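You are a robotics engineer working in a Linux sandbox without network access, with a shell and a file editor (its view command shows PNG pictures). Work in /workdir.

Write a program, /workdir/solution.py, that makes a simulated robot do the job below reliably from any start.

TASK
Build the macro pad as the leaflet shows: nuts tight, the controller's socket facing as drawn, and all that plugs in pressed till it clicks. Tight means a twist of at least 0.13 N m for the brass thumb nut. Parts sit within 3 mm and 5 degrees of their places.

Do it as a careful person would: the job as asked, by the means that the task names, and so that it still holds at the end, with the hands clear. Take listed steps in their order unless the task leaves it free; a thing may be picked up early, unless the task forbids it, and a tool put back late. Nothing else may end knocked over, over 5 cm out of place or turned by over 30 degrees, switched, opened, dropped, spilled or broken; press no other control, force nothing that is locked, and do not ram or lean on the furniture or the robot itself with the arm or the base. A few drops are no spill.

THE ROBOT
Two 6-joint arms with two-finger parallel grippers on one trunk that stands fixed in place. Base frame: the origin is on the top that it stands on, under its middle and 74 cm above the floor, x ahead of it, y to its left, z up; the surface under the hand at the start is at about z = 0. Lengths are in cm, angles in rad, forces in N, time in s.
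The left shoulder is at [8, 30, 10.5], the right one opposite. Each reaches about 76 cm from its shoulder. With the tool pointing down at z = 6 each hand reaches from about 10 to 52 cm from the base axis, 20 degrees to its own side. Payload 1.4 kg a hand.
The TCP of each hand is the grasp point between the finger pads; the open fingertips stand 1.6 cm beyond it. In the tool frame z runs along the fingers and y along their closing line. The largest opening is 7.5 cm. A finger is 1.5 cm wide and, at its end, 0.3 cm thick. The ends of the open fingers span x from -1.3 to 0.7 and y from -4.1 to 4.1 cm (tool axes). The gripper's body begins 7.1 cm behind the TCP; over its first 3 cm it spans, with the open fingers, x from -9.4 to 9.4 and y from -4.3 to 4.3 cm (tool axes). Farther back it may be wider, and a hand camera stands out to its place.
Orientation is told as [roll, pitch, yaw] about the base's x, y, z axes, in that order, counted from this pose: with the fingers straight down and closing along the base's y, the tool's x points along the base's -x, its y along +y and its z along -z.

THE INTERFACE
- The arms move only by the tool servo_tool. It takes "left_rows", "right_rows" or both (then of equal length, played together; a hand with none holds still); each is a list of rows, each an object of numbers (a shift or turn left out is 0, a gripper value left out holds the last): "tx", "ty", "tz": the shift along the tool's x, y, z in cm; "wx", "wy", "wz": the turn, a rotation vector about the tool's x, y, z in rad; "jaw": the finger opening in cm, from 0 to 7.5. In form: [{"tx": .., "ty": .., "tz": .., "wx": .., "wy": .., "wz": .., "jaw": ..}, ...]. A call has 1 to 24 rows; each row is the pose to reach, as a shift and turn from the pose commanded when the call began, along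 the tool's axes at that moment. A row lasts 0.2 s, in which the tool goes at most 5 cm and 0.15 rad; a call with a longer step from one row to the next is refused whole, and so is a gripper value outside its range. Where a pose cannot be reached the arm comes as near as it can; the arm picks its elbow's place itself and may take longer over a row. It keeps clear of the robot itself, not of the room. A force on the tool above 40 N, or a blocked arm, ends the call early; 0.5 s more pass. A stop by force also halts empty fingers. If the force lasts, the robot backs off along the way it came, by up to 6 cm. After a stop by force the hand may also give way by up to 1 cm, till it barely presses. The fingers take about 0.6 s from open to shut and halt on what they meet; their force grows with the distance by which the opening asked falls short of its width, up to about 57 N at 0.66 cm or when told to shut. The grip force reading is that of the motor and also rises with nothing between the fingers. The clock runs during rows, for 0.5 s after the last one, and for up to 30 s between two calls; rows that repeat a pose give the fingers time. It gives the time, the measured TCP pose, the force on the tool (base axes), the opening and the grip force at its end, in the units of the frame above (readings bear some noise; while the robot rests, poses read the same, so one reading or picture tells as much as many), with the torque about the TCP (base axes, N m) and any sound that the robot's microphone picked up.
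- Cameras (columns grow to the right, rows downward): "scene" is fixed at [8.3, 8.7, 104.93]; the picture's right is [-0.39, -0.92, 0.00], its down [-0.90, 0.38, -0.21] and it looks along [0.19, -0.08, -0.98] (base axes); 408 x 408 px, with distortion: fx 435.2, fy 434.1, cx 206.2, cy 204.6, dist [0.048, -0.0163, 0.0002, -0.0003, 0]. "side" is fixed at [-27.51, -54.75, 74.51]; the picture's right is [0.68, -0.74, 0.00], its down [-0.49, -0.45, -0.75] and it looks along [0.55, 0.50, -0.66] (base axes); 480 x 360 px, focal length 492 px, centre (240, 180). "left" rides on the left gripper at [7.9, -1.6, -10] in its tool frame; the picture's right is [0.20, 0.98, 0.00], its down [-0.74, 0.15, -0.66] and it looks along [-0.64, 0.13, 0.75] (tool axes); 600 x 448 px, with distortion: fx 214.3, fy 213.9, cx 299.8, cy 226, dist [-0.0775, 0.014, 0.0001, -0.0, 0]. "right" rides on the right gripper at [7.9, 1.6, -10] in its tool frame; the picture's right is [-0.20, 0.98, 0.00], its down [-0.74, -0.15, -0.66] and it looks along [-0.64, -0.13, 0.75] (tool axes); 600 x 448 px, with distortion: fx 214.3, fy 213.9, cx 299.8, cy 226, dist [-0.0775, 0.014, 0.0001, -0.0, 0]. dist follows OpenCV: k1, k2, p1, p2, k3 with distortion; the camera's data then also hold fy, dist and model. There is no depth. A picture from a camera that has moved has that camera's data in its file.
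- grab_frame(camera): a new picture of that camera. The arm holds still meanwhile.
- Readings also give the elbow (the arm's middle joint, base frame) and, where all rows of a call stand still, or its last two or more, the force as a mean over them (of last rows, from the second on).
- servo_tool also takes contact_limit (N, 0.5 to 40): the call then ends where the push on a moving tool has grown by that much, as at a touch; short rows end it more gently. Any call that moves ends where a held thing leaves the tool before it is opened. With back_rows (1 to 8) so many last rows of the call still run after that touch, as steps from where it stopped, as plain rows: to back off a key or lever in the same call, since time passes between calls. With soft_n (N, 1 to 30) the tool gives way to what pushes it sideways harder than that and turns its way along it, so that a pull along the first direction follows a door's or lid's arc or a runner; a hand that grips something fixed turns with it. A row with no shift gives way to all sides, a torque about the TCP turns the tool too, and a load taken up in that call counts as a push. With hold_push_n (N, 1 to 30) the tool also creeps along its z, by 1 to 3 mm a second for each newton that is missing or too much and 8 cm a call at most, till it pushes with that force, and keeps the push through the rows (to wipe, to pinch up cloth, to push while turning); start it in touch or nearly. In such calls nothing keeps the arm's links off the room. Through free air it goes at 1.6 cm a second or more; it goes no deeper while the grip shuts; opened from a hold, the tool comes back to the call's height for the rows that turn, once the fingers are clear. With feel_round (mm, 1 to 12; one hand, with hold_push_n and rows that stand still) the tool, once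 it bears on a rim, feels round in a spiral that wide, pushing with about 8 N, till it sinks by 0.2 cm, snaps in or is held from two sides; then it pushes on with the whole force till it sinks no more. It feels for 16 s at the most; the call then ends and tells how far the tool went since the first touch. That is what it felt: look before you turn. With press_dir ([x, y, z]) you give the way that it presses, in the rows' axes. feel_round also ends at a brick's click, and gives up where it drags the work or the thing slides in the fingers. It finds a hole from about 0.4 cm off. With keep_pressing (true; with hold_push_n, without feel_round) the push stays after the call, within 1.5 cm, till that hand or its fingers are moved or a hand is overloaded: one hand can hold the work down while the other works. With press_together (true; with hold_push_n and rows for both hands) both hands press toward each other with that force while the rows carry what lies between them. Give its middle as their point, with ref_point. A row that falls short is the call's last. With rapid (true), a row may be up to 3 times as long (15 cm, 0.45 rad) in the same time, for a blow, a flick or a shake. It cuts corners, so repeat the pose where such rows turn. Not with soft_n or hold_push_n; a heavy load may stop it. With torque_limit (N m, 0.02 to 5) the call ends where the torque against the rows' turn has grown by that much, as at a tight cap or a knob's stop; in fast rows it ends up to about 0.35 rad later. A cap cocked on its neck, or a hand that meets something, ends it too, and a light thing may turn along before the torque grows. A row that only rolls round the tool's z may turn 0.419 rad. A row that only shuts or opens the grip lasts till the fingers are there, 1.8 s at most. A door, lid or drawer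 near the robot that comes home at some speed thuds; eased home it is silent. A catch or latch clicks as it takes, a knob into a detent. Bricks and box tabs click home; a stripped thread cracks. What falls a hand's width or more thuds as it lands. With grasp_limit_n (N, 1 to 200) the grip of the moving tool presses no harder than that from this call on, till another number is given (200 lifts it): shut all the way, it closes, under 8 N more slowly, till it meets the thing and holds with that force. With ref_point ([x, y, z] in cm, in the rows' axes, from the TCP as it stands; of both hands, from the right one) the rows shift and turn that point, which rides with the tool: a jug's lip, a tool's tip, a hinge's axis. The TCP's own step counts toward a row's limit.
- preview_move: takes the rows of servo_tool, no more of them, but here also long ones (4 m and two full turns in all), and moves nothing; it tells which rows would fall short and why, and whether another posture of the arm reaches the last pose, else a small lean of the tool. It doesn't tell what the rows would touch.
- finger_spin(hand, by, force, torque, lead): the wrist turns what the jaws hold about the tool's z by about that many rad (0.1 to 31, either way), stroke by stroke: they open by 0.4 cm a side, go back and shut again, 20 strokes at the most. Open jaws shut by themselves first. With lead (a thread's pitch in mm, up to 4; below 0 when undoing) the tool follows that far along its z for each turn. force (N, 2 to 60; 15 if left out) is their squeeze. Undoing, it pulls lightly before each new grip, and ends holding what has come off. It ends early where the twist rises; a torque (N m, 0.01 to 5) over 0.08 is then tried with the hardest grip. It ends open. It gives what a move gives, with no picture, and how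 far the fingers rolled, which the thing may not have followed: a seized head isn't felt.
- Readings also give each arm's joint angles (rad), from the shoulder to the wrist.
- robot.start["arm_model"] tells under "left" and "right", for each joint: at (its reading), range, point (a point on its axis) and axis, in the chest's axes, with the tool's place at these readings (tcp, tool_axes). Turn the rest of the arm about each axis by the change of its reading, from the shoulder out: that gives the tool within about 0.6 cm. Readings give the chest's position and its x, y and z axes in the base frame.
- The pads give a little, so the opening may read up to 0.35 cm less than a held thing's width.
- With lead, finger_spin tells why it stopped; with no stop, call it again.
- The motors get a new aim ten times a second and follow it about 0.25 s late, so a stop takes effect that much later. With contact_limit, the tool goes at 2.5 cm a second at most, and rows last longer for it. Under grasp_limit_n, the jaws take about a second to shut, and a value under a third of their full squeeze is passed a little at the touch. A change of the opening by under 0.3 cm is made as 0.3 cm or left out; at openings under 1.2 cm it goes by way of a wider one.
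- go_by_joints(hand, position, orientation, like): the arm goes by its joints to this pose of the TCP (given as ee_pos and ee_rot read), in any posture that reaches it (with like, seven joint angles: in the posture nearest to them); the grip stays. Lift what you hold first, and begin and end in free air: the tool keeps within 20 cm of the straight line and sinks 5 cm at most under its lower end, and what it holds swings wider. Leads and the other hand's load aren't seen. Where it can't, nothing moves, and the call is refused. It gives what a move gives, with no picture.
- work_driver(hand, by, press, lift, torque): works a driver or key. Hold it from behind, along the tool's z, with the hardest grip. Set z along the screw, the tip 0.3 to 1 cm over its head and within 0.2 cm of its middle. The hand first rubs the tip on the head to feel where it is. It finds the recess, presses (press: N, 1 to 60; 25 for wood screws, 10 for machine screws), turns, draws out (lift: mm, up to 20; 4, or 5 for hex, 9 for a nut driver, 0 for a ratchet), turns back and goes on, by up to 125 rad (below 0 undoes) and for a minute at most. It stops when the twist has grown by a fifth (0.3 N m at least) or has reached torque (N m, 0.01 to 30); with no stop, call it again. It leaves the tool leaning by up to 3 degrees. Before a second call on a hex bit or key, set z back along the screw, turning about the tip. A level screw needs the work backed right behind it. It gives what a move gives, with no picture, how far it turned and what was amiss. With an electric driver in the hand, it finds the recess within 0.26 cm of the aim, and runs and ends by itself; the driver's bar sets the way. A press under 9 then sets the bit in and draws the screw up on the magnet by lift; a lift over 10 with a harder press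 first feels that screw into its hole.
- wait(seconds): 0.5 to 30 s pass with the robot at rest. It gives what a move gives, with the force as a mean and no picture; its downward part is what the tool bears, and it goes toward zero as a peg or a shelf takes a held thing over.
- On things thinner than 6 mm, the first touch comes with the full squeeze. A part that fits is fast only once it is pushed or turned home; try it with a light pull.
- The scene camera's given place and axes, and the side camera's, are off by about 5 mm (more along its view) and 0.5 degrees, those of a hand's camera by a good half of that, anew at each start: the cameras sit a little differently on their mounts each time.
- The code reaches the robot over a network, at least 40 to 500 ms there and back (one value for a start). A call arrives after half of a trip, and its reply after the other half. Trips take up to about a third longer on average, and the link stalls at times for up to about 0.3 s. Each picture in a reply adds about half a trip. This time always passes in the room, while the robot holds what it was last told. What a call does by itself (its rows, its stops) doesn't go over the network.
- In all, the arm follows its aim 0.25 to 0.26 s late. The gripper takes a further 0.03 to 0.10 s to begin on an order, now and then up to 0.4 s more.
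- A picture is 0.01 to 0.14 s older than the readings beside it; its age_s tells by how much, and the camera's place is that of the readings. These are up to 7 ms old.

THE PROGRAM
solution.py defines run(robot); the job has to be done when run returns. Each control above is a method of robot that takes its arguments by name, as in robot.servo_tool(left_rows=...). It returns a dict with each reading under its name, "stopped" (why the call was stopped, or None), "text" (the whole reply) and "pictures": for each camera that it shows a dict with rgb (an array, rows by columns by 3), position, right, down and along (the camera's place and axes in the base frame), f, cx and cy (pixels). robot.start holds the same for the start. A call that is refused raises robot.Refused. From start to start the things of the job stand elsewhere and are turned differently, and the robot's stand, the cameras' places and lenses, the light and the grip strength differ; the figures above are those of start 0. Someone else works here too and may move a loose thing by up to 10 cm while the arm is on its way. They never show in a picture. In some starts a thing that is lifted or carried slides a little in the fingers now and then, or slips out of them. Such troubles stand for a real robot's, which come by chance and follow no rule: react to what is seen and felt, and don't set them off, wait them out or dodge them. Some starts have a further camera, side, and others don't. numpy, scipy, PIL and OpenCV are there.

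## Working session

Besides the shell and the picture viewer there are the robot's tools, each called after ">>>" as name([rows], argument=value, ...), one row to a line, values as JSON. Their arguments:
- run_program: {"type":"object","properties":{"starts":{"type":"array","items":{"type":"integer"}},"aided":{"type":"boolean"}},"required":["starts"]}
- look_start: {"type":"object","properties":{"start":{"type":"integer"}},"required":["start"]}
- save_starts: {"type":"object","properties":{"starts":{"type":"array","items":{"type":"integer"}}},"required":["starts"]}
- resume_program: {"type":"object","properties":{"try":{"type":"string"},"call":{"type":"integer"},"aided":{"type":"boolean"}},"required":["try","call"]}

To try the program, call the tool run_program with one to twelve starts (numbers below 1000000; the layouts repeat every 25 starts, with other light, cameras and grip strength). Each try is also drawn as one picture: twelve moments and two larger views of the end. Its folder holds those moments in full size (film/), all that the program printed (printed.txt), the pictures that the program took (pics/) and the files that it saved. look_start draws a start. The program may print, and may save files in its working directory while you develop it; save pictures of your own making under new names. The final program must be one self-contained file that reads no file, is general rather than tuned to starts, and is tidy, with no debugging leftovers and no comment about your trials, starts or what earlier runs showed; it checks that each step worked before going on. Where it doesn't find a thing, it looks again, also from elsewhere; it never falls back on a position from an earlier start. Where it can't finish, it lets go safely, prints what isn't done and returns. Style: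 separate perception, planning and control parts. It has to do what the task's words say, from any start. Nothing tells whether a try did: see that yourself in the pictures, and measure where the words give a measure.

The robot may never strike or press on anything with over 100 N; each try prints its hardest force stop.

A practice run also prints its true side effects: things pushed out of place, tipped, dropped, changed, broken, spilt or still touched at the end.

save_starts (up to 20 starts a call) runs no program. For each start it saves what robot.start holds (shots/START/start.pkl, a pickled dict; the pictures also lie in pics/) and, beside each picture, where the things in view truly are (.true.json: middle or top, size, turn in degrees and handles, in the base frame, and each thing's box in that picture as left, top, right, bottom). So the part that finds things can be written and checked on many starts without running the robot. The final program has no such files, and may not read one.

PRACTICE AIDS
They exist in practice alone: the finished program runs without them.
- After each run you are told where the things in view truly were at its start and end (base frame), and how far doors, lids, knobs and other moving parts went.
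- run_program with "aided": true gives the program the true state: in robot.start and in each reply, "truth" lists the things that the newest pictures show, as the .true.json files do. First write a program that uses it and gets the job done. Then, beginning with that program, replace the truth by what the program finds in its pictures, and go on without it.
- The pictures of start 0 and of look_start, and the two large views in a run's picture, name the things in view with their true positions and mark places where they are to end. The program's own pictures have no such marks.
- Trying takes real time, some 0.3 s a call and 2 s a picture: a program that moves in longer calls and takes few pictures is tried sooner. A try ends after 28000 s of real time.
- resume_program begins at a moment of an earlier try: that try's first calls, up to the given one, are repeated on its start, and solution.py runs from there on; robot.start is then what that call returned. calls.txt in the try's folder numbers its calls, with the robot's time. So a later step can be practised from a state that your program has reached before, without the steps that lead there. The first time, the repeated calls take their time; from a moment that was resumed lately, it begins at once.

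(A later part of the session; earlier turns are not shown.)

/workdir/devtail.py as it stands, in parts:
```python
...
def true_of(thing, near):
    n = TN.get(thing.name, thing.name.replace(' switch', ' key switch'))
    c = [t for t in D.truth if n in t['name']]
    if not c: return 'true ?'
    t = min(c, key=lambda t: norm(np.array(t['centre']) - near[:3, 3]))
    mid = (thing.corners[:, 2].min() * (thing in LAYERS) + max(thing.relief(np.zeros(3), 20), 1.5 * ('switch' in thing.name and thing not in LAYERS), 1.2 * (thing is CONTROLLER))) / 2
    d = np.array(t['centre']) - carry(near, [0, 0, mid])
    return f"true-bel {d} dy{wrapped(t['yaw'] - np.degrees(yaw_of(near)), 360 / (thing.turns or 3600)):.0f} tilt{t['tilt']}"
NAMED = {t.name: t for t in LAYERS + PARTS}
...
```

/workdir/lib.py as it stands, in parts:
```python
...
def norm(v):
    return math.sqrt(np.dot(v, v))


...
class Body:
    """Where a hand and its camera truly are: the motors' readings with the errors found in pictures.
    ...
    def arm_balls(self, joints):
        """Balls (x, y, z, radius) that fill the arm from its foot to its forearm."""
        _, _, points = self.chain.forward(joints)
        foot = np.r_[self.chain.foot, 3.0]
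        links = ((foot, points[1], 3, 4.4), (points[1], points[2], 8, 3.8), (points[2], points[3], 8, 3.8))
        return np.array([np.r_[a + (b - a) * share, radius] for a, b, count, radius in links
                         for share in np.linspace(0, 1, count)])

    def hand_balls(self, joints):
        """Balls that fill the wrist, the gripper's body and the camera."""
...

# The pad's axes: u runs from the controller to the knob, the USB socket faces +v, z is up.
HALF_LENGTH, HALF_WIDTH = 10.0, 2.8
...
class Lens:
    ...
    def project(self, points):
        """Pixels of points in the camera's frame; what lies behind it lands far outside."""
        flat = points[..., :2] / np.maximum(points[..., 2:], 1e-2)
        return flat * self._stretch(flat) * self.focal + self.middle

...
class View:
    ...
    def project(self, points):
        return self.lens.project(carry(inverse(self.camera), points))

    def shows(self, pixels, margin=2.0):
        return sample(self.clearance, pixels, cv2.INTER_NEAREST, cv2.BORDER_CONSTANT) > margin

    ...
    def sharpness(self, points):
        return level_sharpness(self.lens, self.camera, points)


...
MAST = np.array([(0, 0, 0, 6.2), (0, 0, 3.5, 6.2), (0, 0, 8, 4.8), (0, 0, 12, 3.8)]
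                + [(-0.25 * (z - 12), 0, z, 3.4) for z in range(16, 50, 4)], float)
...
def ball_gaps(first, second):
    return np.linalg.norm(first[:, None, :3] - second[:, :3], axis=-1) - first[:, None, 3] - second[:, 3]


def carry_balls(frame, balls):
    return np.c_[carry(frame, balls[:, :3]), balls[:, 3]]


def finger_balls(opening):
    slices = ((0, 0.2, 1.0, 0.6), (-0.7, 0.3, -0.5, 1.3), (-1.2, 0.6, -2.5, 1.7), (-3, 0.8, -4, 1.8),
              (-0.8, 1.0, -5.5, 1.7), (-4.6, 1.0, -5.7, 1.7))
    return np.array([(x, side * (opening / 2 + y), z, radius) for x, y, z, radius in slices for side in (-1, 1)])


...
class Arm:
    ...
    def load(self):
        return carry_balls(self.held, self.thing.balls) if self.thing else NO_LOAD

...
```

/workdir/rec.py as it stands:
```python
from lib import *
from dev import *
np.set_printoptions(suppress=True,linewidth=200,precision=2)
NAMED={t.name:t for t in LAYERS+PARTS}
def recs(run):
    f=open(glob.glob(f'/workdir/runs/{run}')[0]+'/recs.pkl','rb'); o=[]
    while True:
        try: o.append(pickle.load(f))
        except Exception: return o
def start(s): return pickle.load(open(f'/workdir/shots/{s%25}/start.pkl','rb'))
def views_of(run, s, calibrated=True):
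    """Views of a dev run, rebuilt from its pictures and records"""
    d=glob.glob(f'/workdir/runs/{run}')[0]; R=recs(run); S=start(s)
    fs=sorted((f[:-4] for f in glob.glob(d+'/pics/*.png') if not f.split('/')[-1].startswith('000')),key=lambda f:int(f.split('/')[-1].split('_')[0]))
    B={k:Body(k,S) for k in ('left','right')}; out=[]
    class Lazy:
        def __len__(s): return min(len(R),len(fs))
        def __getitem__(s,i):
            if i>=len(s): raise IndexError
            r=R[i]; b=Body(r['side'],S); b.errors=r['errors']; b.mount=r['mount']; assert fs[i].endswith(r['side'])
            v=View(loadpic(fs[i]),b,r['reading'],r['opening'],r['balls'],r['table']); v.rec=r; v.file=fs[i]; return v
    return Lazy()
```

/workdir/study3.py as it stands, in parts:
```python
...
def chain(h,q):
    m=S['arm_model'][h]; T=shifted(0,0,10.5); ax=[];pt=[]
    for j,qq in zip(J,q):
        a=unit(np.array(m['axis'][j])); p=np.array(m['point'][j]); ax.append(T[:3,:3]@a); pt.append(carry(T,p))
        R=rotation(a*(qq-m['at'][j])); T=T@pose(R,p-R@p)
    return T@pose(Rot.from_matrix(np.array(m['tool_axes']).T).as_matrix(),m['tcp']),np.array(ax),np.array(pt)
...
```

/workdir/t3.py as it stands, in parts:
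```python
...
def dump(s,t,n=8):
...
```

```bash
cd /workdir; for d in runs/039*; do echo $d; grep -E "TILT|TROUBLE|EXCEP" $d/log.txt | cut -c1-130 | sed 's/^ *[0-9.]* c[0-9]* //; s/true-bel//; s/ F\[[^]]*\]//' | tr '\n' '|' | sed 's/|TILT /\nTILT /g'; echo; done; head -12 runs/039_start4/log.txt | cut -c1-300
```

```text
runs/039_start0
TILT across 0.32 15 1.35  [-0.23 -0.    0.08] dy0 tilt23|  TILT+ 22 w1.35 gf22.1  [-0.1   0.01  0.13] dy-0 tilt23
TILT across 0.12 15 1.15  [-0.17 -0.12  0.02] dy1 tilt48|  TILT+ 22 w1.15 gf18.3  [-0.18 -0.17  0.04] dy1 tilt48
TILT along 0.4 15 2.92  [-0.01  0.27 -0.09] dy1 tilt45|  TILT+ 25 w2.9 gf21.7  [-0.08  0.13 -0.02] dy1 tilt45|  TILT+ 200 w2.88 gf55.4  [-0.06  0.14 -0.02] dy1 tilt45
TILT across 0.5 15 1.12  [-0.14 -0.09  0.03] dy-0 tilt47|  TILT+ 22 w1.12 gf21.2  [-0.23 -0.13  0.02] dy0 tilt47
TILT across 0.32 7 1.18  [-0.11 -0.09 -0.05] dy1 tilt45|  TILT+ 22 w1.15 gf21.7  [-0.16 -0.16 -0.05] dy1 tilt46
TILT across 0.32 15 1.12  [-0.21 -0.06  0.05] dy0 tilt48|  TILT+ 22 w1.12 gf22.2  [-0.24 -0.08  0.05] dy0 tilt48
TILT along 0.4 15 2.92  [-0.    0.23 -0.01] dy0 tilt45|  TILT+ 25 w2.9 gf21.7  [-0.06  0.21 -0.04] dy0 tilt45|  TILT+ 200 w2.88 gf55.3  [-0.04  0.21 -0.04] dy0 tilt45
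TILT across 0.12 15 1.15  [-0.27 -0.09  0.02] dy1 tilt47|  TILT+ 22 w1.15 gf22.1  [-0.31 -0.07 -0.  ] dy1 tilt47
TILT along 0.4 15 2.92  [-0.05  0.19 -0.01] dy0 tilt45|  TILT+ 25 w2.9 gf22.4  [0.02 0.14 0.03] dy0 tilt45|  TILT+ 200 w2.88 gf55.1  [-0.06  0.16  0.04] dy0 tilt45|TROUBLE the fingers have missed the display ['_run_module_as_main', '_run_code', '<module>', 'take', 'close_on']
TILT across 0.32 7 1.18  [-0.27 -0.06 -0.01] dy1 tilt45|  TILT+ 22 w1.15 gf22.1  [-0.34 -0.12 -0.01] dy1 tilt45|
runs/039_start12
TILT along 0.4 15 2.92  [0.15 0.03 0.12] dy-1 tilt3|  TILT+ 25 w2.92 gf21.3  [ 0.11 -0.02  0.11] dy-1 tilt3|  TILT+ 200 w2.89 gf53.8  [0.1  0.   0.07] dy-1 tilt3|TROUBLE the fingers have missed the display ['_run_module_as_main', '_run_code', '<module>', 'take', 'close_on']
TILT across 0.32 7 1.18  [ 0.14  0.08 -0.01] dy-0 tilt46|  TILT+ 22 w1.15 gf21.0  [0.13 0.05 0.  ] dy1 tilt46
TILT across 0.32 15 1.15  [ 0.31  0.09 -0.03] dy0 tilt46|  TILT+ 22 w1.15 gf17.9  [ 0.25  0.05 -0.01] dy0 tilt46
TILT across 0.12 15 1.15  [ 0.04 -0.3  -0.08] dy-1 tilt46|  TILT+ 22 w1.15 gf18.7  [ 0.04 -0.27 -0.07] dy-1 tilt46
TILT across 0.32 7 1.18  [ 0.02 -0.32  0.  ] dy0 tilt45|  TILT+ 22 w1.15 gf20.4  [ 0.04 -0.26  0.  ] dy0 tilt45|
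runs/039_start19
TILT along 0.4 15 2.94  [0.   0.15 0.15] dy0 tilt4|  TILT+ 25 w2.92 gf22.7  [0.   0.16 0.07] dy0 tilt4|  TILT+ 200 w2.88 gf56.5  [-0.06  0.05  0.18] dy0 tilt4
TILT across 0.12 15 1.15  [ 0.17  0.04 -0.03] dy0 tilt45|  TILT+ 22 w1.13 gf22.2  [ 0.21 -0.07  0.03] dy-1 tilt45
TILT along 0.4 15 2.94  [ 0.24  0.07 -0.09] dy0 tilt45|  TILT+ 25 w2.94 gf21.8  [ 0.2   0.07 -0.03] dy0 tilt45|  TILT+ 200 w2.9 gf55.7  [ 0.21  0.1  -0.04] dy0 tilt45
TILT across 0.5 15 1.15  [ 0.15 -0.1  -0.03] dy-1 tilt45|  TILT+ 22 w1.13 gf21.8  [ 0.19 -0.13 -0.02] dy-1 tilt45
TILT across 0.32 7 1.18  [0.16 0.21 0.05] dy1 tilt48|  TILT+ 22 w1.13 gf22.9  [0.11 0.14 0.04] dy-0 tilt48
TILT across 0.32 15 1.15  [ 0.17 -0.2  -0.01] dy-0 tilt47|  TILT+ 22 w1.13 gf21.7  [ 0.17 -0.18 -0.02] dy0 tilt47
TILT along 0.4 15 2.94  [ 0.16  0.14 -0.06] dy-1 tilt45|  TILT+ 25 w2.94 gf21.6  [ 0.23  0.17 -0.06] dy-1 tilt45|  TILT+ 200 w2.9 gf56.1  [0.21 0.12 0.05] dy-1 tilt45
TILT across 0.12 15 1.13  [ 0.12  0.11 -0.09] dy-0 tilt46|  TILT+ 22 w1.13 gf20.6  [0.06 0.06 0.02] dy-0 tilt46
TILT along 0.4 15 2.94  [ 0.25  0.17 -0.05] dy-0 tilt46|  TILT+ 25 w2.94 gf22.6  [0.12 0.16 0.  ] dy-0 tilt46|  TILT+ 200 w2.9 gf55.9  [0.08 0.17 0.  ] dy0 tilt46
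TILT across 0.5 15 1.13  [ 0.08  0.05 -0.01] dy-0 tilt48|  TILT+ 22 w1.11 gf21.9  [ 0.14 -0.03 -0.01] dy-0 tilt48|TROUBLE the display has slipped ['<module>', 'put_down', 'travel', 'follow', 'play']|TROUBLE the fingers have missed the display ['_run_module_as_main', '_run_code', '<module>', 'take', 'close_on']
TILT across 0.32 15 1.43  [0.07 0.28 0.03] dy0 tilt179|  TILT+ 22 w1.41 gf18.1  [-0.04  0.32 -0.01] dy0 tilt179|
runs/039_start21
TILT along 0.4 15 2.89  [0.06 0.03 0.08] dy-0 tilt6|  TILT+ 25 w2.89 gf22.7  [ 0.   -0.    0.06] dy-0 tilt6|  TILT+ 200 w2.85 gf54.9  [0.04 0.02 0.08] dy-0 tilt6
TILT across 0.5 15 1.43  [0.07 0.01 0.06] dy1 tilt4|  TILT+ 22 w1.4 gf21.8  [ 0.04 -0.06  0.01] dy2 tilt4
TILT across 0.32 7 1.46  [-0.04 -0.02  0.22] dy-0 tilt6|  TILT+ 22 w1.42 gf20.7  [-0.04 -0.1   0.27] dy-1 tilt6
TILT across 0.32 15 1.46  [0.02 0.24 0.05] dy0 tilt2|  TILT+ 22 w1.43 gf21.6  [0.05 0.24 0.05] dy0 tilt1
TILT along 0.4 15 2.92  [0.08 0.06 0.02] dy-0 tilt2|  TILT+ 25 w2.9 gf21.6  [0.06 0.05 0.  ] dy-0 tilt2|  TILT+ 200 w2.87 gf55.2  [0.04 0.   0.02] dy0 tilt2
TILT across 0.12 15 1.46  [ 0.08 -0.01  0.17] dy-0 tilt2|  TILT+ 22 w1.43 gf21.8  [ 0.02 -0.03  0.07] dy0 tilt2
TILT along 0.4 15 2.94  [-0.07  0.11  0.09] dy0 tilt2|  TILT+ 25 w2.92 gf21.8  [-0.05 -0.01  0.12] dy0 tilt2|  TILT+ 200 w2.89 gf54.7  [0.02 0.04 0.02] dy0 tilt2|TROUBLE the fingers have missed the display ['_run_module_as_main', '_run_code', '<module>', 'take', 'close_on']
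TILT across 0.32 7 1.46  [-0.04  0.22 -0.05] dy0 tilt179|  TILT+ 22 w1.4 gf20.3  [-0.02  0.15  0.02] dy0 tilt180
TILT across 0.32 15 1.42  [-0.01  0.18  0.07] dy0 tilt179|  TILT+ 22 w1.4 gf22.3  [-0.01  0.1   0.07] dy0 tilt179
TILT along 0.4 15 2.92  [ 0.08 -0.   -0.01] dy-0 tilt180|  TILT+ 25 w2.9 gf22.1  [ 0.12  0.12 -0.02] dy-0 tilt180|  TILT+ 200 w2.87 gf55.3  [ 0.11  0.12 -0.02] dy-0 tilt180
TILT across 0.12 15 1.44  [0.02 0.3  0.05] dy0 tilt179|  TILT+ 22 w1.43 gf22.1  [ 0.05  0.2  -0.  ] dy-1 tilt179|EXCEPTION Traceback (most recent call last):|
runs/039_start22
TILT across 0.5 15 1.13  [ 0.06 -0.24  0.07] dy-0 tilt51|  TILT+ 22 w1.13 gf23.0  [ 0.02 -0.25  0.08] dy-0 tilt51
TILT across 0.32 7 1.16  [ 0.27  0.16 -0.03] dy1 tilt47|  TILT+ 22 w1.13 gf23.2  [0.23 0.22 0.05] dy1 tilt47
TILT across 0.32 15 1.13  [0.21 0.12 0.  ] dy0 tilt45|  TILT+ 22 w1.13 gf23.0  [0.17 0.11 0.01] dy0 tilt45
TILT along 0.4 15 2.92  [ 0.13  0.03 -0.04] dy1 tilt45|  TILT+ 25 w2.89 gf22.6  [ 0.11 -0.01 -0.01] dy1 tilt45|  TILT+ 200 w2.86 gf57.3  [ 0.13 -0.01 -0.03] dy1 tilt45
TILT across 0.12 15 1.16  [ 0.24  0.15 -0.07] dy-0 tilt46|  TILT+ 22 w1.13 gf22.7  [ 0.2   0.18 -0.04] dy-0 tilt47
TILT along 0.4 15 2.94  [ 0.19 -0.01 -0.06] dy1 tilt45|  TILT+ 25 w2.94 gf22.2  [ 0.12  0.   -0.03] dy1 tilt45|  TILT+ 200 w2.89 gf56.9  [ 0.11  0.02 -0.03] dy1 tilt45
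TILT across 0.5 15 1.13  [ 0.27  0.12 -0.01] dy2 tilt46|  TILT+ 22 w1.13 gf20.7  [0.26 0.12 0.07] dy2 tilt46
TILT across 0.32 7 1.13  [0.36 0.33 0.06] dy-0 tilt45|  TILT+ 22 w1.13 gf21.1  [0.31 0.33 0.03] dy-0 tilt45
TILT across 0.32 15 1.13  [ 0.17  0.16 -0.04] dy1 tilt45|  TILT+ 22 w1.13 gf22.7  [ 0.14  0.14 -0.03] dy1 tilt45
TILT along 0.4 15 2.94  [ 0.11  0.11 -0.01] dy0 tilt45|  TILT+ 25 w2.94 gf22.6  [0.07 0.05 0.04] dy0 tilt45|  TILT+ 200 w2.89 gf57.1  [0.07 0.04 0.02] dy0 tilt45
TILT across 0.12 15 1.16  [0.24 0.23 0.01] dy-0 tilt45|  TILT+ 22 w1.16 gf19.7  [ 0.21  0.17 -0.  ] dy-0 tilt45
TILT along 0.4 15 2.94  [0.16 0.09 0.04] dy1 tilt44|  TILT+ 25 w2.94 gf22.6  [0.08 0.06 0.03] dy1 tilt44|  TILT+ 200 w2.89 gf56.7  [ 0.09  0.03 -0.02] dy0 tilt44|
runs/039_start24
TROUBLE the fingers have missed the display ['_run_code', '<module>', 'put_aside', 'take', 'close_on']|TROUBLE the fingers have missed the display ['_run_code', '<module>', 'put_aside', 'take', 'close_on']
TILT along 0.4 15 2.94  [ 0.09 -0.06 -0.04] dy0 tilt45|  TILT+ 25 w2.94 gf21.5  [ 0.07 -0.05  0.01] dy0 tilt45|  TILT+ 200 w2.9 gf54.3  [0.05 0.03 0.01] dy-1 tilt45|TROUBLE the fingers have missed the display ['_run_module_as_main', '_run_code', '<module>', 'take', 'close_on']
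TILT across 0.32 7 1.15  [0.03 0.08 0.02] dy0 tilt45|  TILT+ 22 w1.15 gf19.2  [0.   0.07 0.03] dy0 tilt45
TILT across 0.32 15 1.15  [ 0.04 -0.01 -0.01] dy0 tilt45|  TILT+ 22 w1.15 gf21.2  [0.13 0.08 0.01] dy0 tilt45
TILT along 0.4 15 2.94  [ 0.06  0.02 -0.01] dy-2 tilt46|  TILT+ 25 w2.94 gf21.6  [ 0.09 -0.04  0.06] dy-2 tilt46|  TILT+ 200 w2.9 gf54.7  [ 0.01 -0.03  0.05] dy-2 tilt46
TILT across 0.12 15 1.15  [0.05 0.1  0.  ] dy0 tilt46|  TILT+ 22 w1.15 gf21.7  [0.1  0.08 0.01] dy0 tilt46
TILT along 0.4 15 2.94  [ 0.13 -0.12 -0.04] dy1 tilt45|  TILT+ 25 w2.94 gf21.7  [ 0.11 -0.08  0.01] dy1 tilt45|  TILT+ 200 w2.9 gf53.9  [ 0.07 -0.09  0.  ] dy1 tilt45|TROUBLE the fingers have missed the display ['_run_module_as_main', '_run_code', '<module>', 'take', 'close_on']|
runs/039_start3
TILT along 0.4 15 2.95  [0.17 0.02 0.03] dy-1 tilt0|  TILT+ 25 w2.93 gf24.7  [0.12 0.06 0.1 ] dy-1 tilt0|  TILT+ 200 w2.9 gf50.4  [0.11 0.04 0.11] dy-1 tilt0
TILT across 0.5 15 1.43  [ 0.18 -0.06  0.13] dy-1 tilt2|  TILT+ 22 w1.41 gf20.2  [ 0.19 -0.04  0.18] dy-1 tilt2
TILT across 0.32 7 1.46  [ 0.3  -0.12  0.23] dy-0 tilt12|  TILT+ 22 w1.41 gf18.2  [ 0.27 -0.11  0.21] dy-0 tilt12
TILT across 0.32 15 1.46  [0.19 0.16 0.06] dy0 tilt3|  TILT+ 22 w1.44 gf19.9  [0.22 0.05 0.03] dy0 tilt3
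TILT along 0.4 15 2.95  [0.18 0.08 0.07] dy0 tilt2|  TILT+ 25 w2.93 gf24.9  [0.15 0.08 0.06] dy0 tilt2|  TILT+ 200 w2.9 gf50.9  [0.14 0.05 0.13] dy0 tilt2
TILT across 0.12 15 1.43  [ 0.15 -0.03  0.14] dy1 tilt8|  TILT+ 22 w1.41 gf19.5  [ 0.16 -0.04  0.21] dy1 tilt8
TILT along 0.4 15 2.95  [0.34 0.09 0.05] dy-0 tilt44|  TILT+ 25 w2.93 gf24.1  [0.24 0.05 0.05] dy-0 tilt44|  TILT+ 200 w2.9 gf50.3  [0.21 0.06 0.01] dy-0 tilt44|TROUBLE the fingers have missed the display ['_run_module_as_main', '_run_code', '<module>', 'take', 'close_on']
TILT across 0.32 7 1.18  [0.4  0.21 0.01] dy-0 tilt45|  TILT+ 22 w1.13 gf20.0  [ 0.38  0.19 -0.02] dy-0 tilt45
TILT across 0.32 15 1.15  [ 0.35  0.33 -0.02] dy-0 tilt45|  TILT+ 22 w1.15 gf19.7  [0.34 0.31 0.07] dy1 tilt45
TILT along 0.4 15 2.95  [ 0.29  0.11 -0.05] dy-1 tilt45|  TILT+ 25 w2.93 gf24.3  [ 0.28  0.1  -0.02] dy-1 tilt45|  TILT+ 200 w2.9 gf50.4  [ 0.26  0.1  -0.02] dy-1 tilt45
TILT across 0.12 15 1.15  [0.44 0.11 0.  ] dy0 tilt45|  TILT+ 22 w1.13 gf23.1  [ 0.31  0.08 -0.02] dy0 tilt45|
runs/039_start4

   2.4 c1 1.3 every row is in reach
   2.4 c1 1.1 every row is in reach
   2.4 c1 0.8 every row is in reach
   2.4 c1 0.2 every row is in reach
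   2.4 c1 2.3 right hand would fall short: row 1 (row 1: the arm would meet the robot's body; short by 11.0 cm and 0.785 rad; another posture of the arm reaches the last pose)
   2.4 c1 -0.4 right hand would fall short: row 1 (row 1: the arm would meet the robot's body; short by 3.0 cm and 0.279 rad; no clear posture reaches the last pose from here; it does with the tool turned by [0.035, 0.227, -0.122] rad about the base axes)
   2.4 c1 -0.7 right hand would fall short: row 1 (row 1: the arm would meet the robot's body; short by 9.0 cm and 0.349 rad; no clear posture reaches the last pose from here; it does with the tool turned by [-0.227, 0.122, -0.087] rad about the base axes)
   2.4 c1 0.9 right hand would fall short: row 1 (row 1: the arm would meet the robot's body; short by 1.0 cm and 0.017 rad; no clear posture reaches the last pose from here)
   2.4 c1 2.5 every row is in reach
   2.4 c1 0.2 right hand would fall short: row 1 (row 1: the arm would meet the robot's body; short by 8.5 cm and 0.628 rad; no clear posture reaches the last pose from here)
   2.4 c1 -0.5 right hand would fall short: row 1 (row 1: the arm would meet the robot's body; short by 8.9 cm and 0.716 rad; no clear posture reaches the last pose from here)
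   2.4 c1 0.2 every row is in reach
```

```bash
cd /workdir; cat > t.py <<'E'
from rec import *
S=start(4); b=Body('right',S); out=pickle.load(open('runs/039_start4/prev.pkl','rb'))
ok=np.array([1 if 'every row' in t else 2 if 'another posture' in t else 0 for *_,t in out]); gap=np.array([o[3] for o in out]); jaw=np.array([o[2] for o in out])
for j in (3,7):
  for lo in np.arange(-.8,3.2,.4):
    m=(gap>lo)&(gap<=lo+.4)&(jaw==j); print(j,round(lo,1),[(ok[m]==k).sum() for k in (1,2,0)],end=' | ')
  print()
for (hand,J,j,g,t),k in zip(out,ok):
    if k==0 and g>1.0 and 'body' in t:
        links,gr=b.arm_balls(J),b.hand_balls(J); mv=np.vstack([gr[:-2],carry_balls(hand,finger_balls(j))]); G=ball_gaps(mv,np.vstack([links[:10],MAST])); i,l=np.unravel_index(G.argmin(),G.shape)
        a=hand[:2,3]-b.chain.foot
        print(round(g,1),j,'r',round(norm(a),1),'b',round(math.atan2(a[1],a[0]),1),'z',hand[2,3].round(1),J,i,l,t[t.index('short by'):][:30], 'turned' in t)
E
python3 t.py | cut -c1-420 | head -48
```

```text
3 -0.8 [np.int64(1), np.int64(0), np.int64(51)] | 3 -0.4 [np.int64(13), np.int64(1), np.int64(48)] | 3 0.0 [np.int64(28), np.int64(6), np.int64(50)] | 3 0.4 [np.int64(29), np.int64(2), np.int64(28)] | 3 0.8 [np.int64(20), np.int64(5), np.int64(26)] | 3 1.2 [np.int64(23), np.int64(3), np.int64(16)] | 3 1.6 [np.int64(23), np.int64(3), np.int64(12)] | 3 2.0 [np.int64(20), np.int64(5), np.int64(8)] | 3 2.4 [np.int64(14),
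7 -0.8 [np.int64(0), np.int64(0), np.int64(25)] | 7 -0.4 [np.int64(8), np.int64(0), np.int64(34)] | 7 0.0 [np.int64(19), np.int64(4), np.int64(21)] | 7 0.4 [np.int64(14), np.int64(2), np.int64(5)] | 7 0.8 [np.int64(12), np.int64(5), np.int64(10)] | 7 1.2 [np.int64(15), np.int64(2), np.int64(6)] | 7 1.6 [np.int64(17), np.int64(0), np.int64(5)] | 7 2.0 [np.int64(10), np.int64(3), np.int64(7)] | 7 2.4 [np.int64(9), np.i
1.4 3.0 r 10.1 b 1.1 z 3.9 [ 1.14  0.4   2.17  1.37  1.57 -0.  ] 11 6 short by 4.8 cm and 0.349 rad; False
1.7 3.0 r 8.4 b 1.1 z 4.1 [0.67 0.05 2.4  1.25 1.41 0.26] 11 5 short by 3.2 cm and 0.105 rad; False
2.2 7.0 r 11.5 b -1.7 z 4.6 [-1.72  0.47  2.08  1.45  1.57 -0.  ] 11 6 short by 11.4 cm and 0.855 rad True
1.3 7.0 r 10.9 b 1.6 z 6.9 [ 1.11 -0.24  2.36  1.29  1.4   0.54] 20 2 short by 3.3 cm and 0.087 rad; True
1.1 7.0 r 9.8 b -1.3 z 3.2 [-1.2   0.39  2.21  1.33  1.61 -0.04] 11 5 short by 6.3 cm and 0.419 rad; False
2.1 7.0 r 10.3 b -1.5 z 4.6 [-1.7   0.44  2.15  1.42  1.47  0.08] 11 6 short by 9.0 cm and 0.768 rad; False
2.7 3.0 r 9.5 b -1.1 z 3.8 [-1.67  0.35  2.31  1.31  1.31  0.24] 16 0 short by 5.2 cm and 0.611 rad; False
1.6 7.0 r 12.1 b -0.9 z 3.5 [-1.83  0.18  2.47  1.16  1.09  0.52] 24 1 short by 4.0 cm and 0.611 rad; False
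1.4 3.0 r 11.1 b -1.8 z 3.8 [-1.39  0.37  2.21  1.34  1.78 -0.21] 11 6 short by 12.2 cm and 0.628 rad False
1.3 7.0 r 10.3 b -1.3 z 6.3 [-1.32  0.35  2.13  1.47  1.57 -0.  ] 11 6 short by 5.6 cm and 0.419 rad; True
2.5 7.0 r 11.5 b -1.2 z 6.1 [-1.76  0.35  2.19  1.43  1.28  0.26] 16 1 short by 5.3 cm and 0.611 rad; False
1.9 3.0 r 11.6 b 0.0 z 6.7 [-0.51 -0.42  2.43  1.25  1.43  0.85] 24 2 short by 0.5 cm and 0.07 rad;  True
2.6 7.0 r 11.3 b -1.5 z 3.3 [-1.66  0.36  2.18  1.32  1.49  0.1 ] 11 6 short by 9.2 cm and 0.733 rad; True
1.3 3.0 r 10.0 b 1.2 z 4.6 [ 1.18  0.4   2.16  1.4   1.57 -0.  ] 11 6 short by 5.3 cm and 0.384 rad; False
1.4 3.0 r 8.2 b 1.5 z 2.7 [1.23 0.45 2.26 1.31 1.45 0.1 ] 11 5 short by 9.0 cm and 0.541 rad; False
1.2 3.0 r 10.4 b 0.7 z 6.4 [ 0.79  0.35  2.13  1.48  1.59 -0.02] 11 6 short by 0.4 cm and 0.035 rad; True
1.3 3.0 r 11.2 b -0.7 z 4.6 [-0.84 -0.59  2.54  1.11  1.64  0.77] 6 2 short by 1.2 cm and 0.122 rad; True
2.0 7.0 r 10.2 b -1.8 z 4.4 [-2.01 -0.28  2.45  1.16  1.5   0.34] 11 4 short by 11.4 cm and 1.082 rad False
3.1 3.0 r 10.1 b -1.7 z 1.9 [-2.14  0.46  2.24  1.27  1.37  0.18] 11 5 short by 12.0 cm and 1.169 rad True
1.2 3.0 r 10.2 b -0.9 z 5.9 [-1.17 -0.5   2.47  1.21  1.55  0.58] 24 2 short by 2.5 cm and 0.262 rad; True
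1.7 3.0 r 11.9 b 0.2 z 7.7 [ 0.03 -0.62  2.42  1.31  1.71  1.38] 20 2 short by 0.5 cm and 0.07 rad;  True
2.5 3.0 r 10.7 b -1.7 z 6.3 [-1.93 -0.41  2.41  1.22  1.53  0.44] 24 2 short by 9.5 cm and 0.925 rad; True
1.1 7.0 r 9.1 b -1.2 z 6.7 [-1.33  0.23  2.21  1.44  1.5   0.08] 11 6 short by 4.6 cm and 0.401 rad; True
1.1 3.0 r 10.0 b 0.9 z 5.2 [0.85 0.18 2.23 1.35 1.54 0.04] 11 6 short by 1.8 cm and 0.105 rad; True
1.4 3.0 r 11.3 b -1.7 z 6.1 [-1.74  0.21  2.15  1.4   1.57 -0.  ] 11 6 short by 10.1 cm and 0.733 rad True
2.4 3.0 r 10.7 b -0.7 z 4.1 [-0.98 -0.36  2.48  1.12  1.52  0.48] 24 2 short by 0.8 cm and 0.087 rad; False
1.2 3.0 r 9.3 b 1.1 z 1.9 [ 1.09  0.45  2.23  1.28  1.57 -0.  ] 11 5 short by 4.5 cm and 0.297 rad; True
1.3 3.0 r 8.8 b -0.2 z 6.0 [-0.82 -0.05  2.39  1.33  1.35  0.36] 18 1 short by 0.8 cm and 0.087 rad; False
2.3 3.0 r 11.1 b -1.3 z 3.3 [-1.5   0.24  2.24  1.26  1.47  0.14] 11 5 short by 6.6 cm and 0.541 rad; False
1.3 7.0 r 10.4 b -1.0 z 6.7 [-0.96  0.32  2.13  1.48  1.57 -0.  ] 11 6 short by 1.2 cm and 0.087 rad; True
1.4 3.0 r 10.9 b 0.9 z 5.4 [ 0.93  0.29  2.16  1.4   1.57 -0.  ] 11 6 short by 1.4 cm and 0.105 rad; True
1.7 3.0 r 11.6 b 0.0 z 4.6 [-0.43 -0.45  2.51  1.15  1.48  0.91] 6 2 short by 0.9 cm and 0.122 rad; True
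2.0 3.0 r 10.8 b 1.6 z 7.3 [ 1.55 -0.64  2.45  1.2   1.63  0.44] 11 4 short by 13.4 cm and 0.628 rad True
2.0 3.0 r 12.0 b -1.4 z 4.3 [-1.36  0.29  2.15  1.34  1.57 -0.  ] 11 6 short by 6.2 cm and 0.419 rad; True
2.1 7.0 r 10.4 b -1.8 z 4.7 [-1.99  0.43  2.15  1.42  1.48  0.08] 11 6 short by 11.8 cm and 1.03 rad; False
1.1 3.0 r 8.9 b -0.9 z 4.4 [-1.15  0.2   2.29  1.32  1.48  0.11] 11 5 short by 3.6 cm and 0.297 rad; False
2.2 7.0 r 11.1 b 1.5 z 5.7 [ 1.33 -0.27  2.38  1.21  1.52  0.31] 11 5 short by 7.2 cm and 0.314 rad; False
1.9 3.0 r 12.8 b 1.3 z 6.7 [ 1.49 -0.34  2.36  1.19  1.61 -0.52] 11 5 short by 4.2 cm and 0.419 rad; True
1.4 3.0 r 9.2 b -1.0 z 1.8 [-1.03  0.51  2.2   1.3   1.57 -0.  ] 11 5 short by 3.7 cm and 0.244 rad; True
1.1 7.0 r 10.0 b 1.5 z 6.7 [1.03 0.29 2.23 1.45 1.33 0.22] 16 1 short by 5.1 cm and 0.262 rad; True
1.2 3.0 r 8.5 b 0.9 z 6.5 [0.58 0.25 2.24 1.44 1.45 0.12] 11 6 short by 1.1 cm and 0.07 rad;  True
1.7 3.0 r 8.4 b -1.5 z 3.2 [-2.03  0.13  2.4   1.22  1.39  0.25] 11 5 short by 9.4 cm and 0.977 rad; False
1.6 3.0 r 11.1 b 1.5 z 5.0 [ 2.1   0.24  2.31  1.32  1.89 -0.34] 11 6 short by 10.9 cm and 1.257 rad False
1.2 3.0 r 10.8 b -1.1 z 6.2 [-1.08  0.21  2.17  1.41  1.57 -0.  ] 11 6 short by 2.9 cm and 0.192 rad; True
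2.9 3.0 r 10.3 b -0.8 z 4.1 [-1.18  0.08  2.34  1.24  1.4   0.29] 11 5 short by 1.8 cm and 0.175 rad; False
2.7 3.0 r 11.1 b -0.9 z 3.4 [-1.13  0.32  2.2   1.3   1.46  0.13] 11 5 short by 2.1 cm and 0.175 rad; False
```

```bash
cd /workdir; cat > t.py <<'E'
from rec import *
import os
tiles=[]; data=[]
for d in sorted(glob.glob('runs/03[89]_*')):
    run=d.split('/')[1]; s=int(run.split('start')[1]); R=recs(run)
    if not R: continue
    V=views_of(run,s); best={}
    for i,r in enumerate(R):
        if r['thing'] or not r['errors'].any() or i>=len(V): continue
        for t in r['truth']:
            if t['tilt']>20 and t['centre'][2]<1.2 and any(k in t['name'] for k in ('switch','keycap','display','nut','knob','controller')) and 'plate' not in t['name']:
                b=Body(r['side'],start(s)) if 0 else None
                data.append((run,s,i,t))
pickle.dump(data,open('tmp/tipped.pkl','wb')); print(len(data))
seen={}
for run,s,i,t in data:
    v=views_of(run,s)[i]; c=np.array(t['centre']); px=v.project(c); 
    if not v.shows(px[None],10)[0]: continue
    k=(run,t['name'],round(t['tilt']/10)); sh=v.sharpness(c)
    if k not in seen or seen[k][0]<sh:
        im=cv2.getRectSubPix(v.raw,(64,64),tuple(px.astype(float))); seen[k]=(sh,im,t)
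for k,(sh,im,t) in sorted(seen.items(),key=lambda kv:kv[0][1:]):
    im=cv2.resize(im,None,fx=3,fy=3,interpolation=cv2.INTER_CUBIC); cv2.putText(im,f"{k[0][2:3]}.{k[0][9:]} {t['tilt']} {sh:.0f}",(2,12),0,.45,(255,255,0)); tiles.append(im)
while len(tiles)%6: tiles.append(tiles[0]*0)
cv2.imwrite('v/a.png',np.vstack([np.hstack(tiles[i:i+6]) for i in range(0,len(tiles),6)])[...,::-1]); print(data[0])
E
python3 t.py
```

```text
223
('038_start12', 12, 32, {'name': 'small display', 'centre': [15.3, 8.9, 0.5], 'size': [1.5, 3.0, 1.0], 'yaw': -145.0, 'tilt': 45, 'foot_top_z': [-0.4, 1.4]})
```

View /workdir/v/a.png

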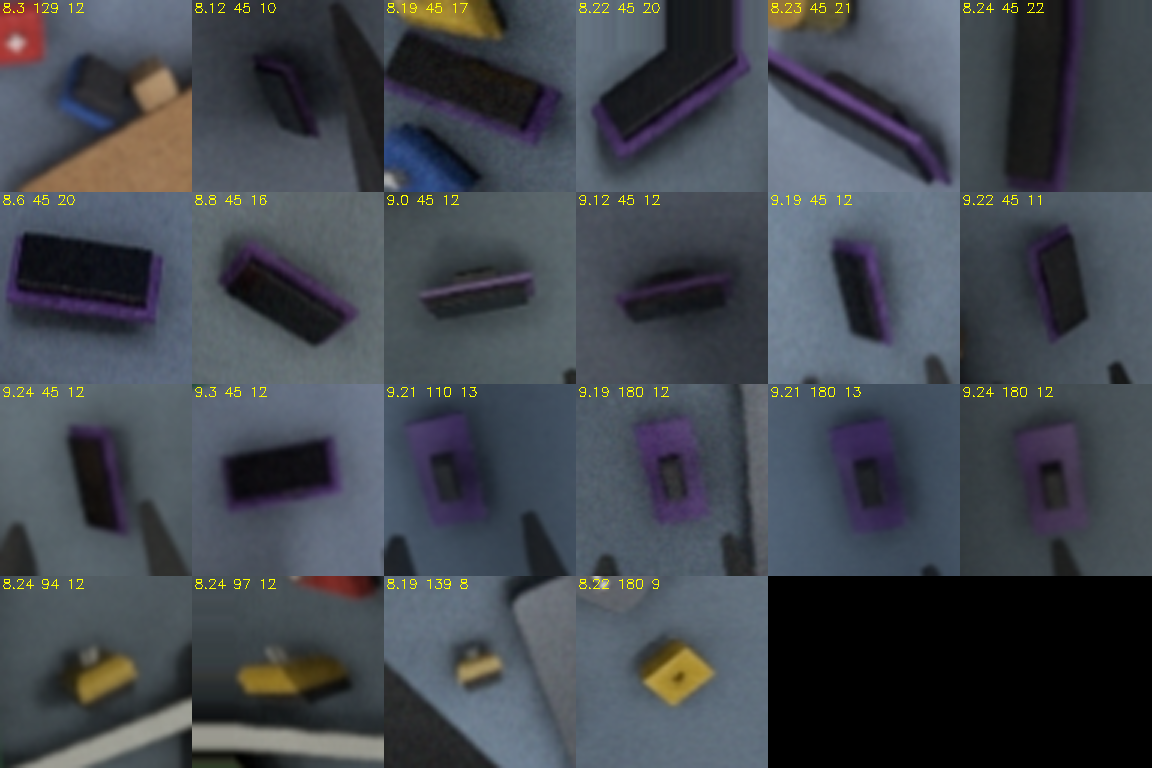

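```bash
cd /workdir; for d in runs/*; do [ -f $d/log.txt ] || continue; n=$(grep -c "  taken" $d/log.txt); [ $n -gt 0 ] || continue; echo -n "$(basename $d):$n:$(grep -cE 'TROUBLE.*(slipped|left the)' $d/log.txt) "; done | sed 's/_start/./g' | fold -w 200; echo; grep -A1 -E "TROUBLE.*(slipped|left the)" runs/03[3-8]*/log.txt | grep -v "^--" | sed "s/runs.//; s/log.txt//; s/'<module>', //; s/true-bel//" | cut -c1-190
```

```text
031.0:7:0 031.12:9:1 031.6:5:1 033.1:7:0 033.15:2:1 033.16:10:1 033.17:7:0 033.18:8:2 033.6:9:0 035.1:19:2 035.12:20:0 035.19:24:0 035.20:1:0 035.4:22:0 035.8:20:0 037.19:4:0 038.12:13:1 038.19:14:0 0
38.21:4:0 038.22:15:0 038.23:15:1 038.24:17:0 038.3:18:0 038.6:12:0 038.8:14:0 039.0:11:0 039.12:7:0 039.19:11:1 039.21:11:0 039.22:12:0 039.24:7:0 039.3:11:0 
033_start15/: 121.9 c50 TROUBLE the base has slipped ['put_aside', 'put_down', 'travel', 'follow', 'play']
033_start15/- 121.9 c50    held [16.04 -9.91  8.36] y88 t0.4  [ 0.36 -5.19 -7.47] dy-1 tilt0 w0.0 gf38.3 F[0.7, 0.5, 0.4]
033_start16/: 129.4 c73 TROUBLE the circuit board has slipped ['thread', 'look_past', 'travel', 'follow', 'play']
033_start16/- 129.4 c73    held [ 26.41 -61.65   7.51] y48 t17.3  [ 0.9  -3.63 -6.39] dy-24 tilt13 w4.08 gf0.1 F[-0.4, 1.1, -1.1]
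033_start18/: 327.3 c222 TROUBLE the spacer has slipped ['thread', 'look_past', 'travel', 'follow', 'play']
033_start18/- 327.3 c222    held [21.95  7.21  7.3 ] y-90 t0.7  [-5.65  4.79 -7.1 ] dy0 tilt0 w2.66 gf0.0 F[0.3, 1.6, 0.5]
033_start18/: 535.8 c380 TROUBLE the switch plate has slipped ['recover', 'put_down', 'travel', 'follow', 'play']
033_start18/- 535.8 c380    held [26.55 -8.36  6.82] y-104 t3.1  [ 1.54 -2.35 -3.97] dy7 tilt23 w4.11 gf0.0 F[-1.3, -2.3, -1.7]
035_start1/: 651.3 c334 TROUBLE the green switch has slipped ['insert', 'touch_rim', 'travel', 'follow', 'play']
035_start1/- 651.3 c334    held [ 19.63 -40.24   6.52] y43 t0.2  [-1.43 -0.36 -6.47] dy-13 tilt0 w0.0 gf40.9 F[-0.7, -0.6, -1.0]
035_start1/: 672.9 c348 TROUBLE the green switch has slipped ['insert', 'touch_rim', 'travel', 'follow', 'play']
035_start1/- 672.9 c348    held [ 19.11 -40.31   6.57] y52 t0.1  [-0.71 -0.19 -6.52] dy-14 tilt0 w0.0 gf41.1 F[-1.6, 0.7, -1.4]
038_start12/: 314.4 c190 TROUBLE stopped in row 1 (right hand): the held thing left the tool; the commanded pose is now the measured one ['take', 'close_on', 'set_jaw', 'play']
038_start12/- 314.4 c190    fingers [18.    4.7   1.75] y-65 t179.7 w0.0 gf37.8 F[0.4, 0.7, 0.5]
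038_start23/: 463.4 c330 TROUBLE the yellow switch has slipped ['_run_code', 'take', 'follow', 'play']
038_start23/- 463.4 c330    held [ 23.69 -31.85   3.24] y-10 t0.4  [ 0.11 -0.05 -0.49] dy1 tilt1 w0.3 gf25.0 F[0.3, -0.3, -0.2]
```

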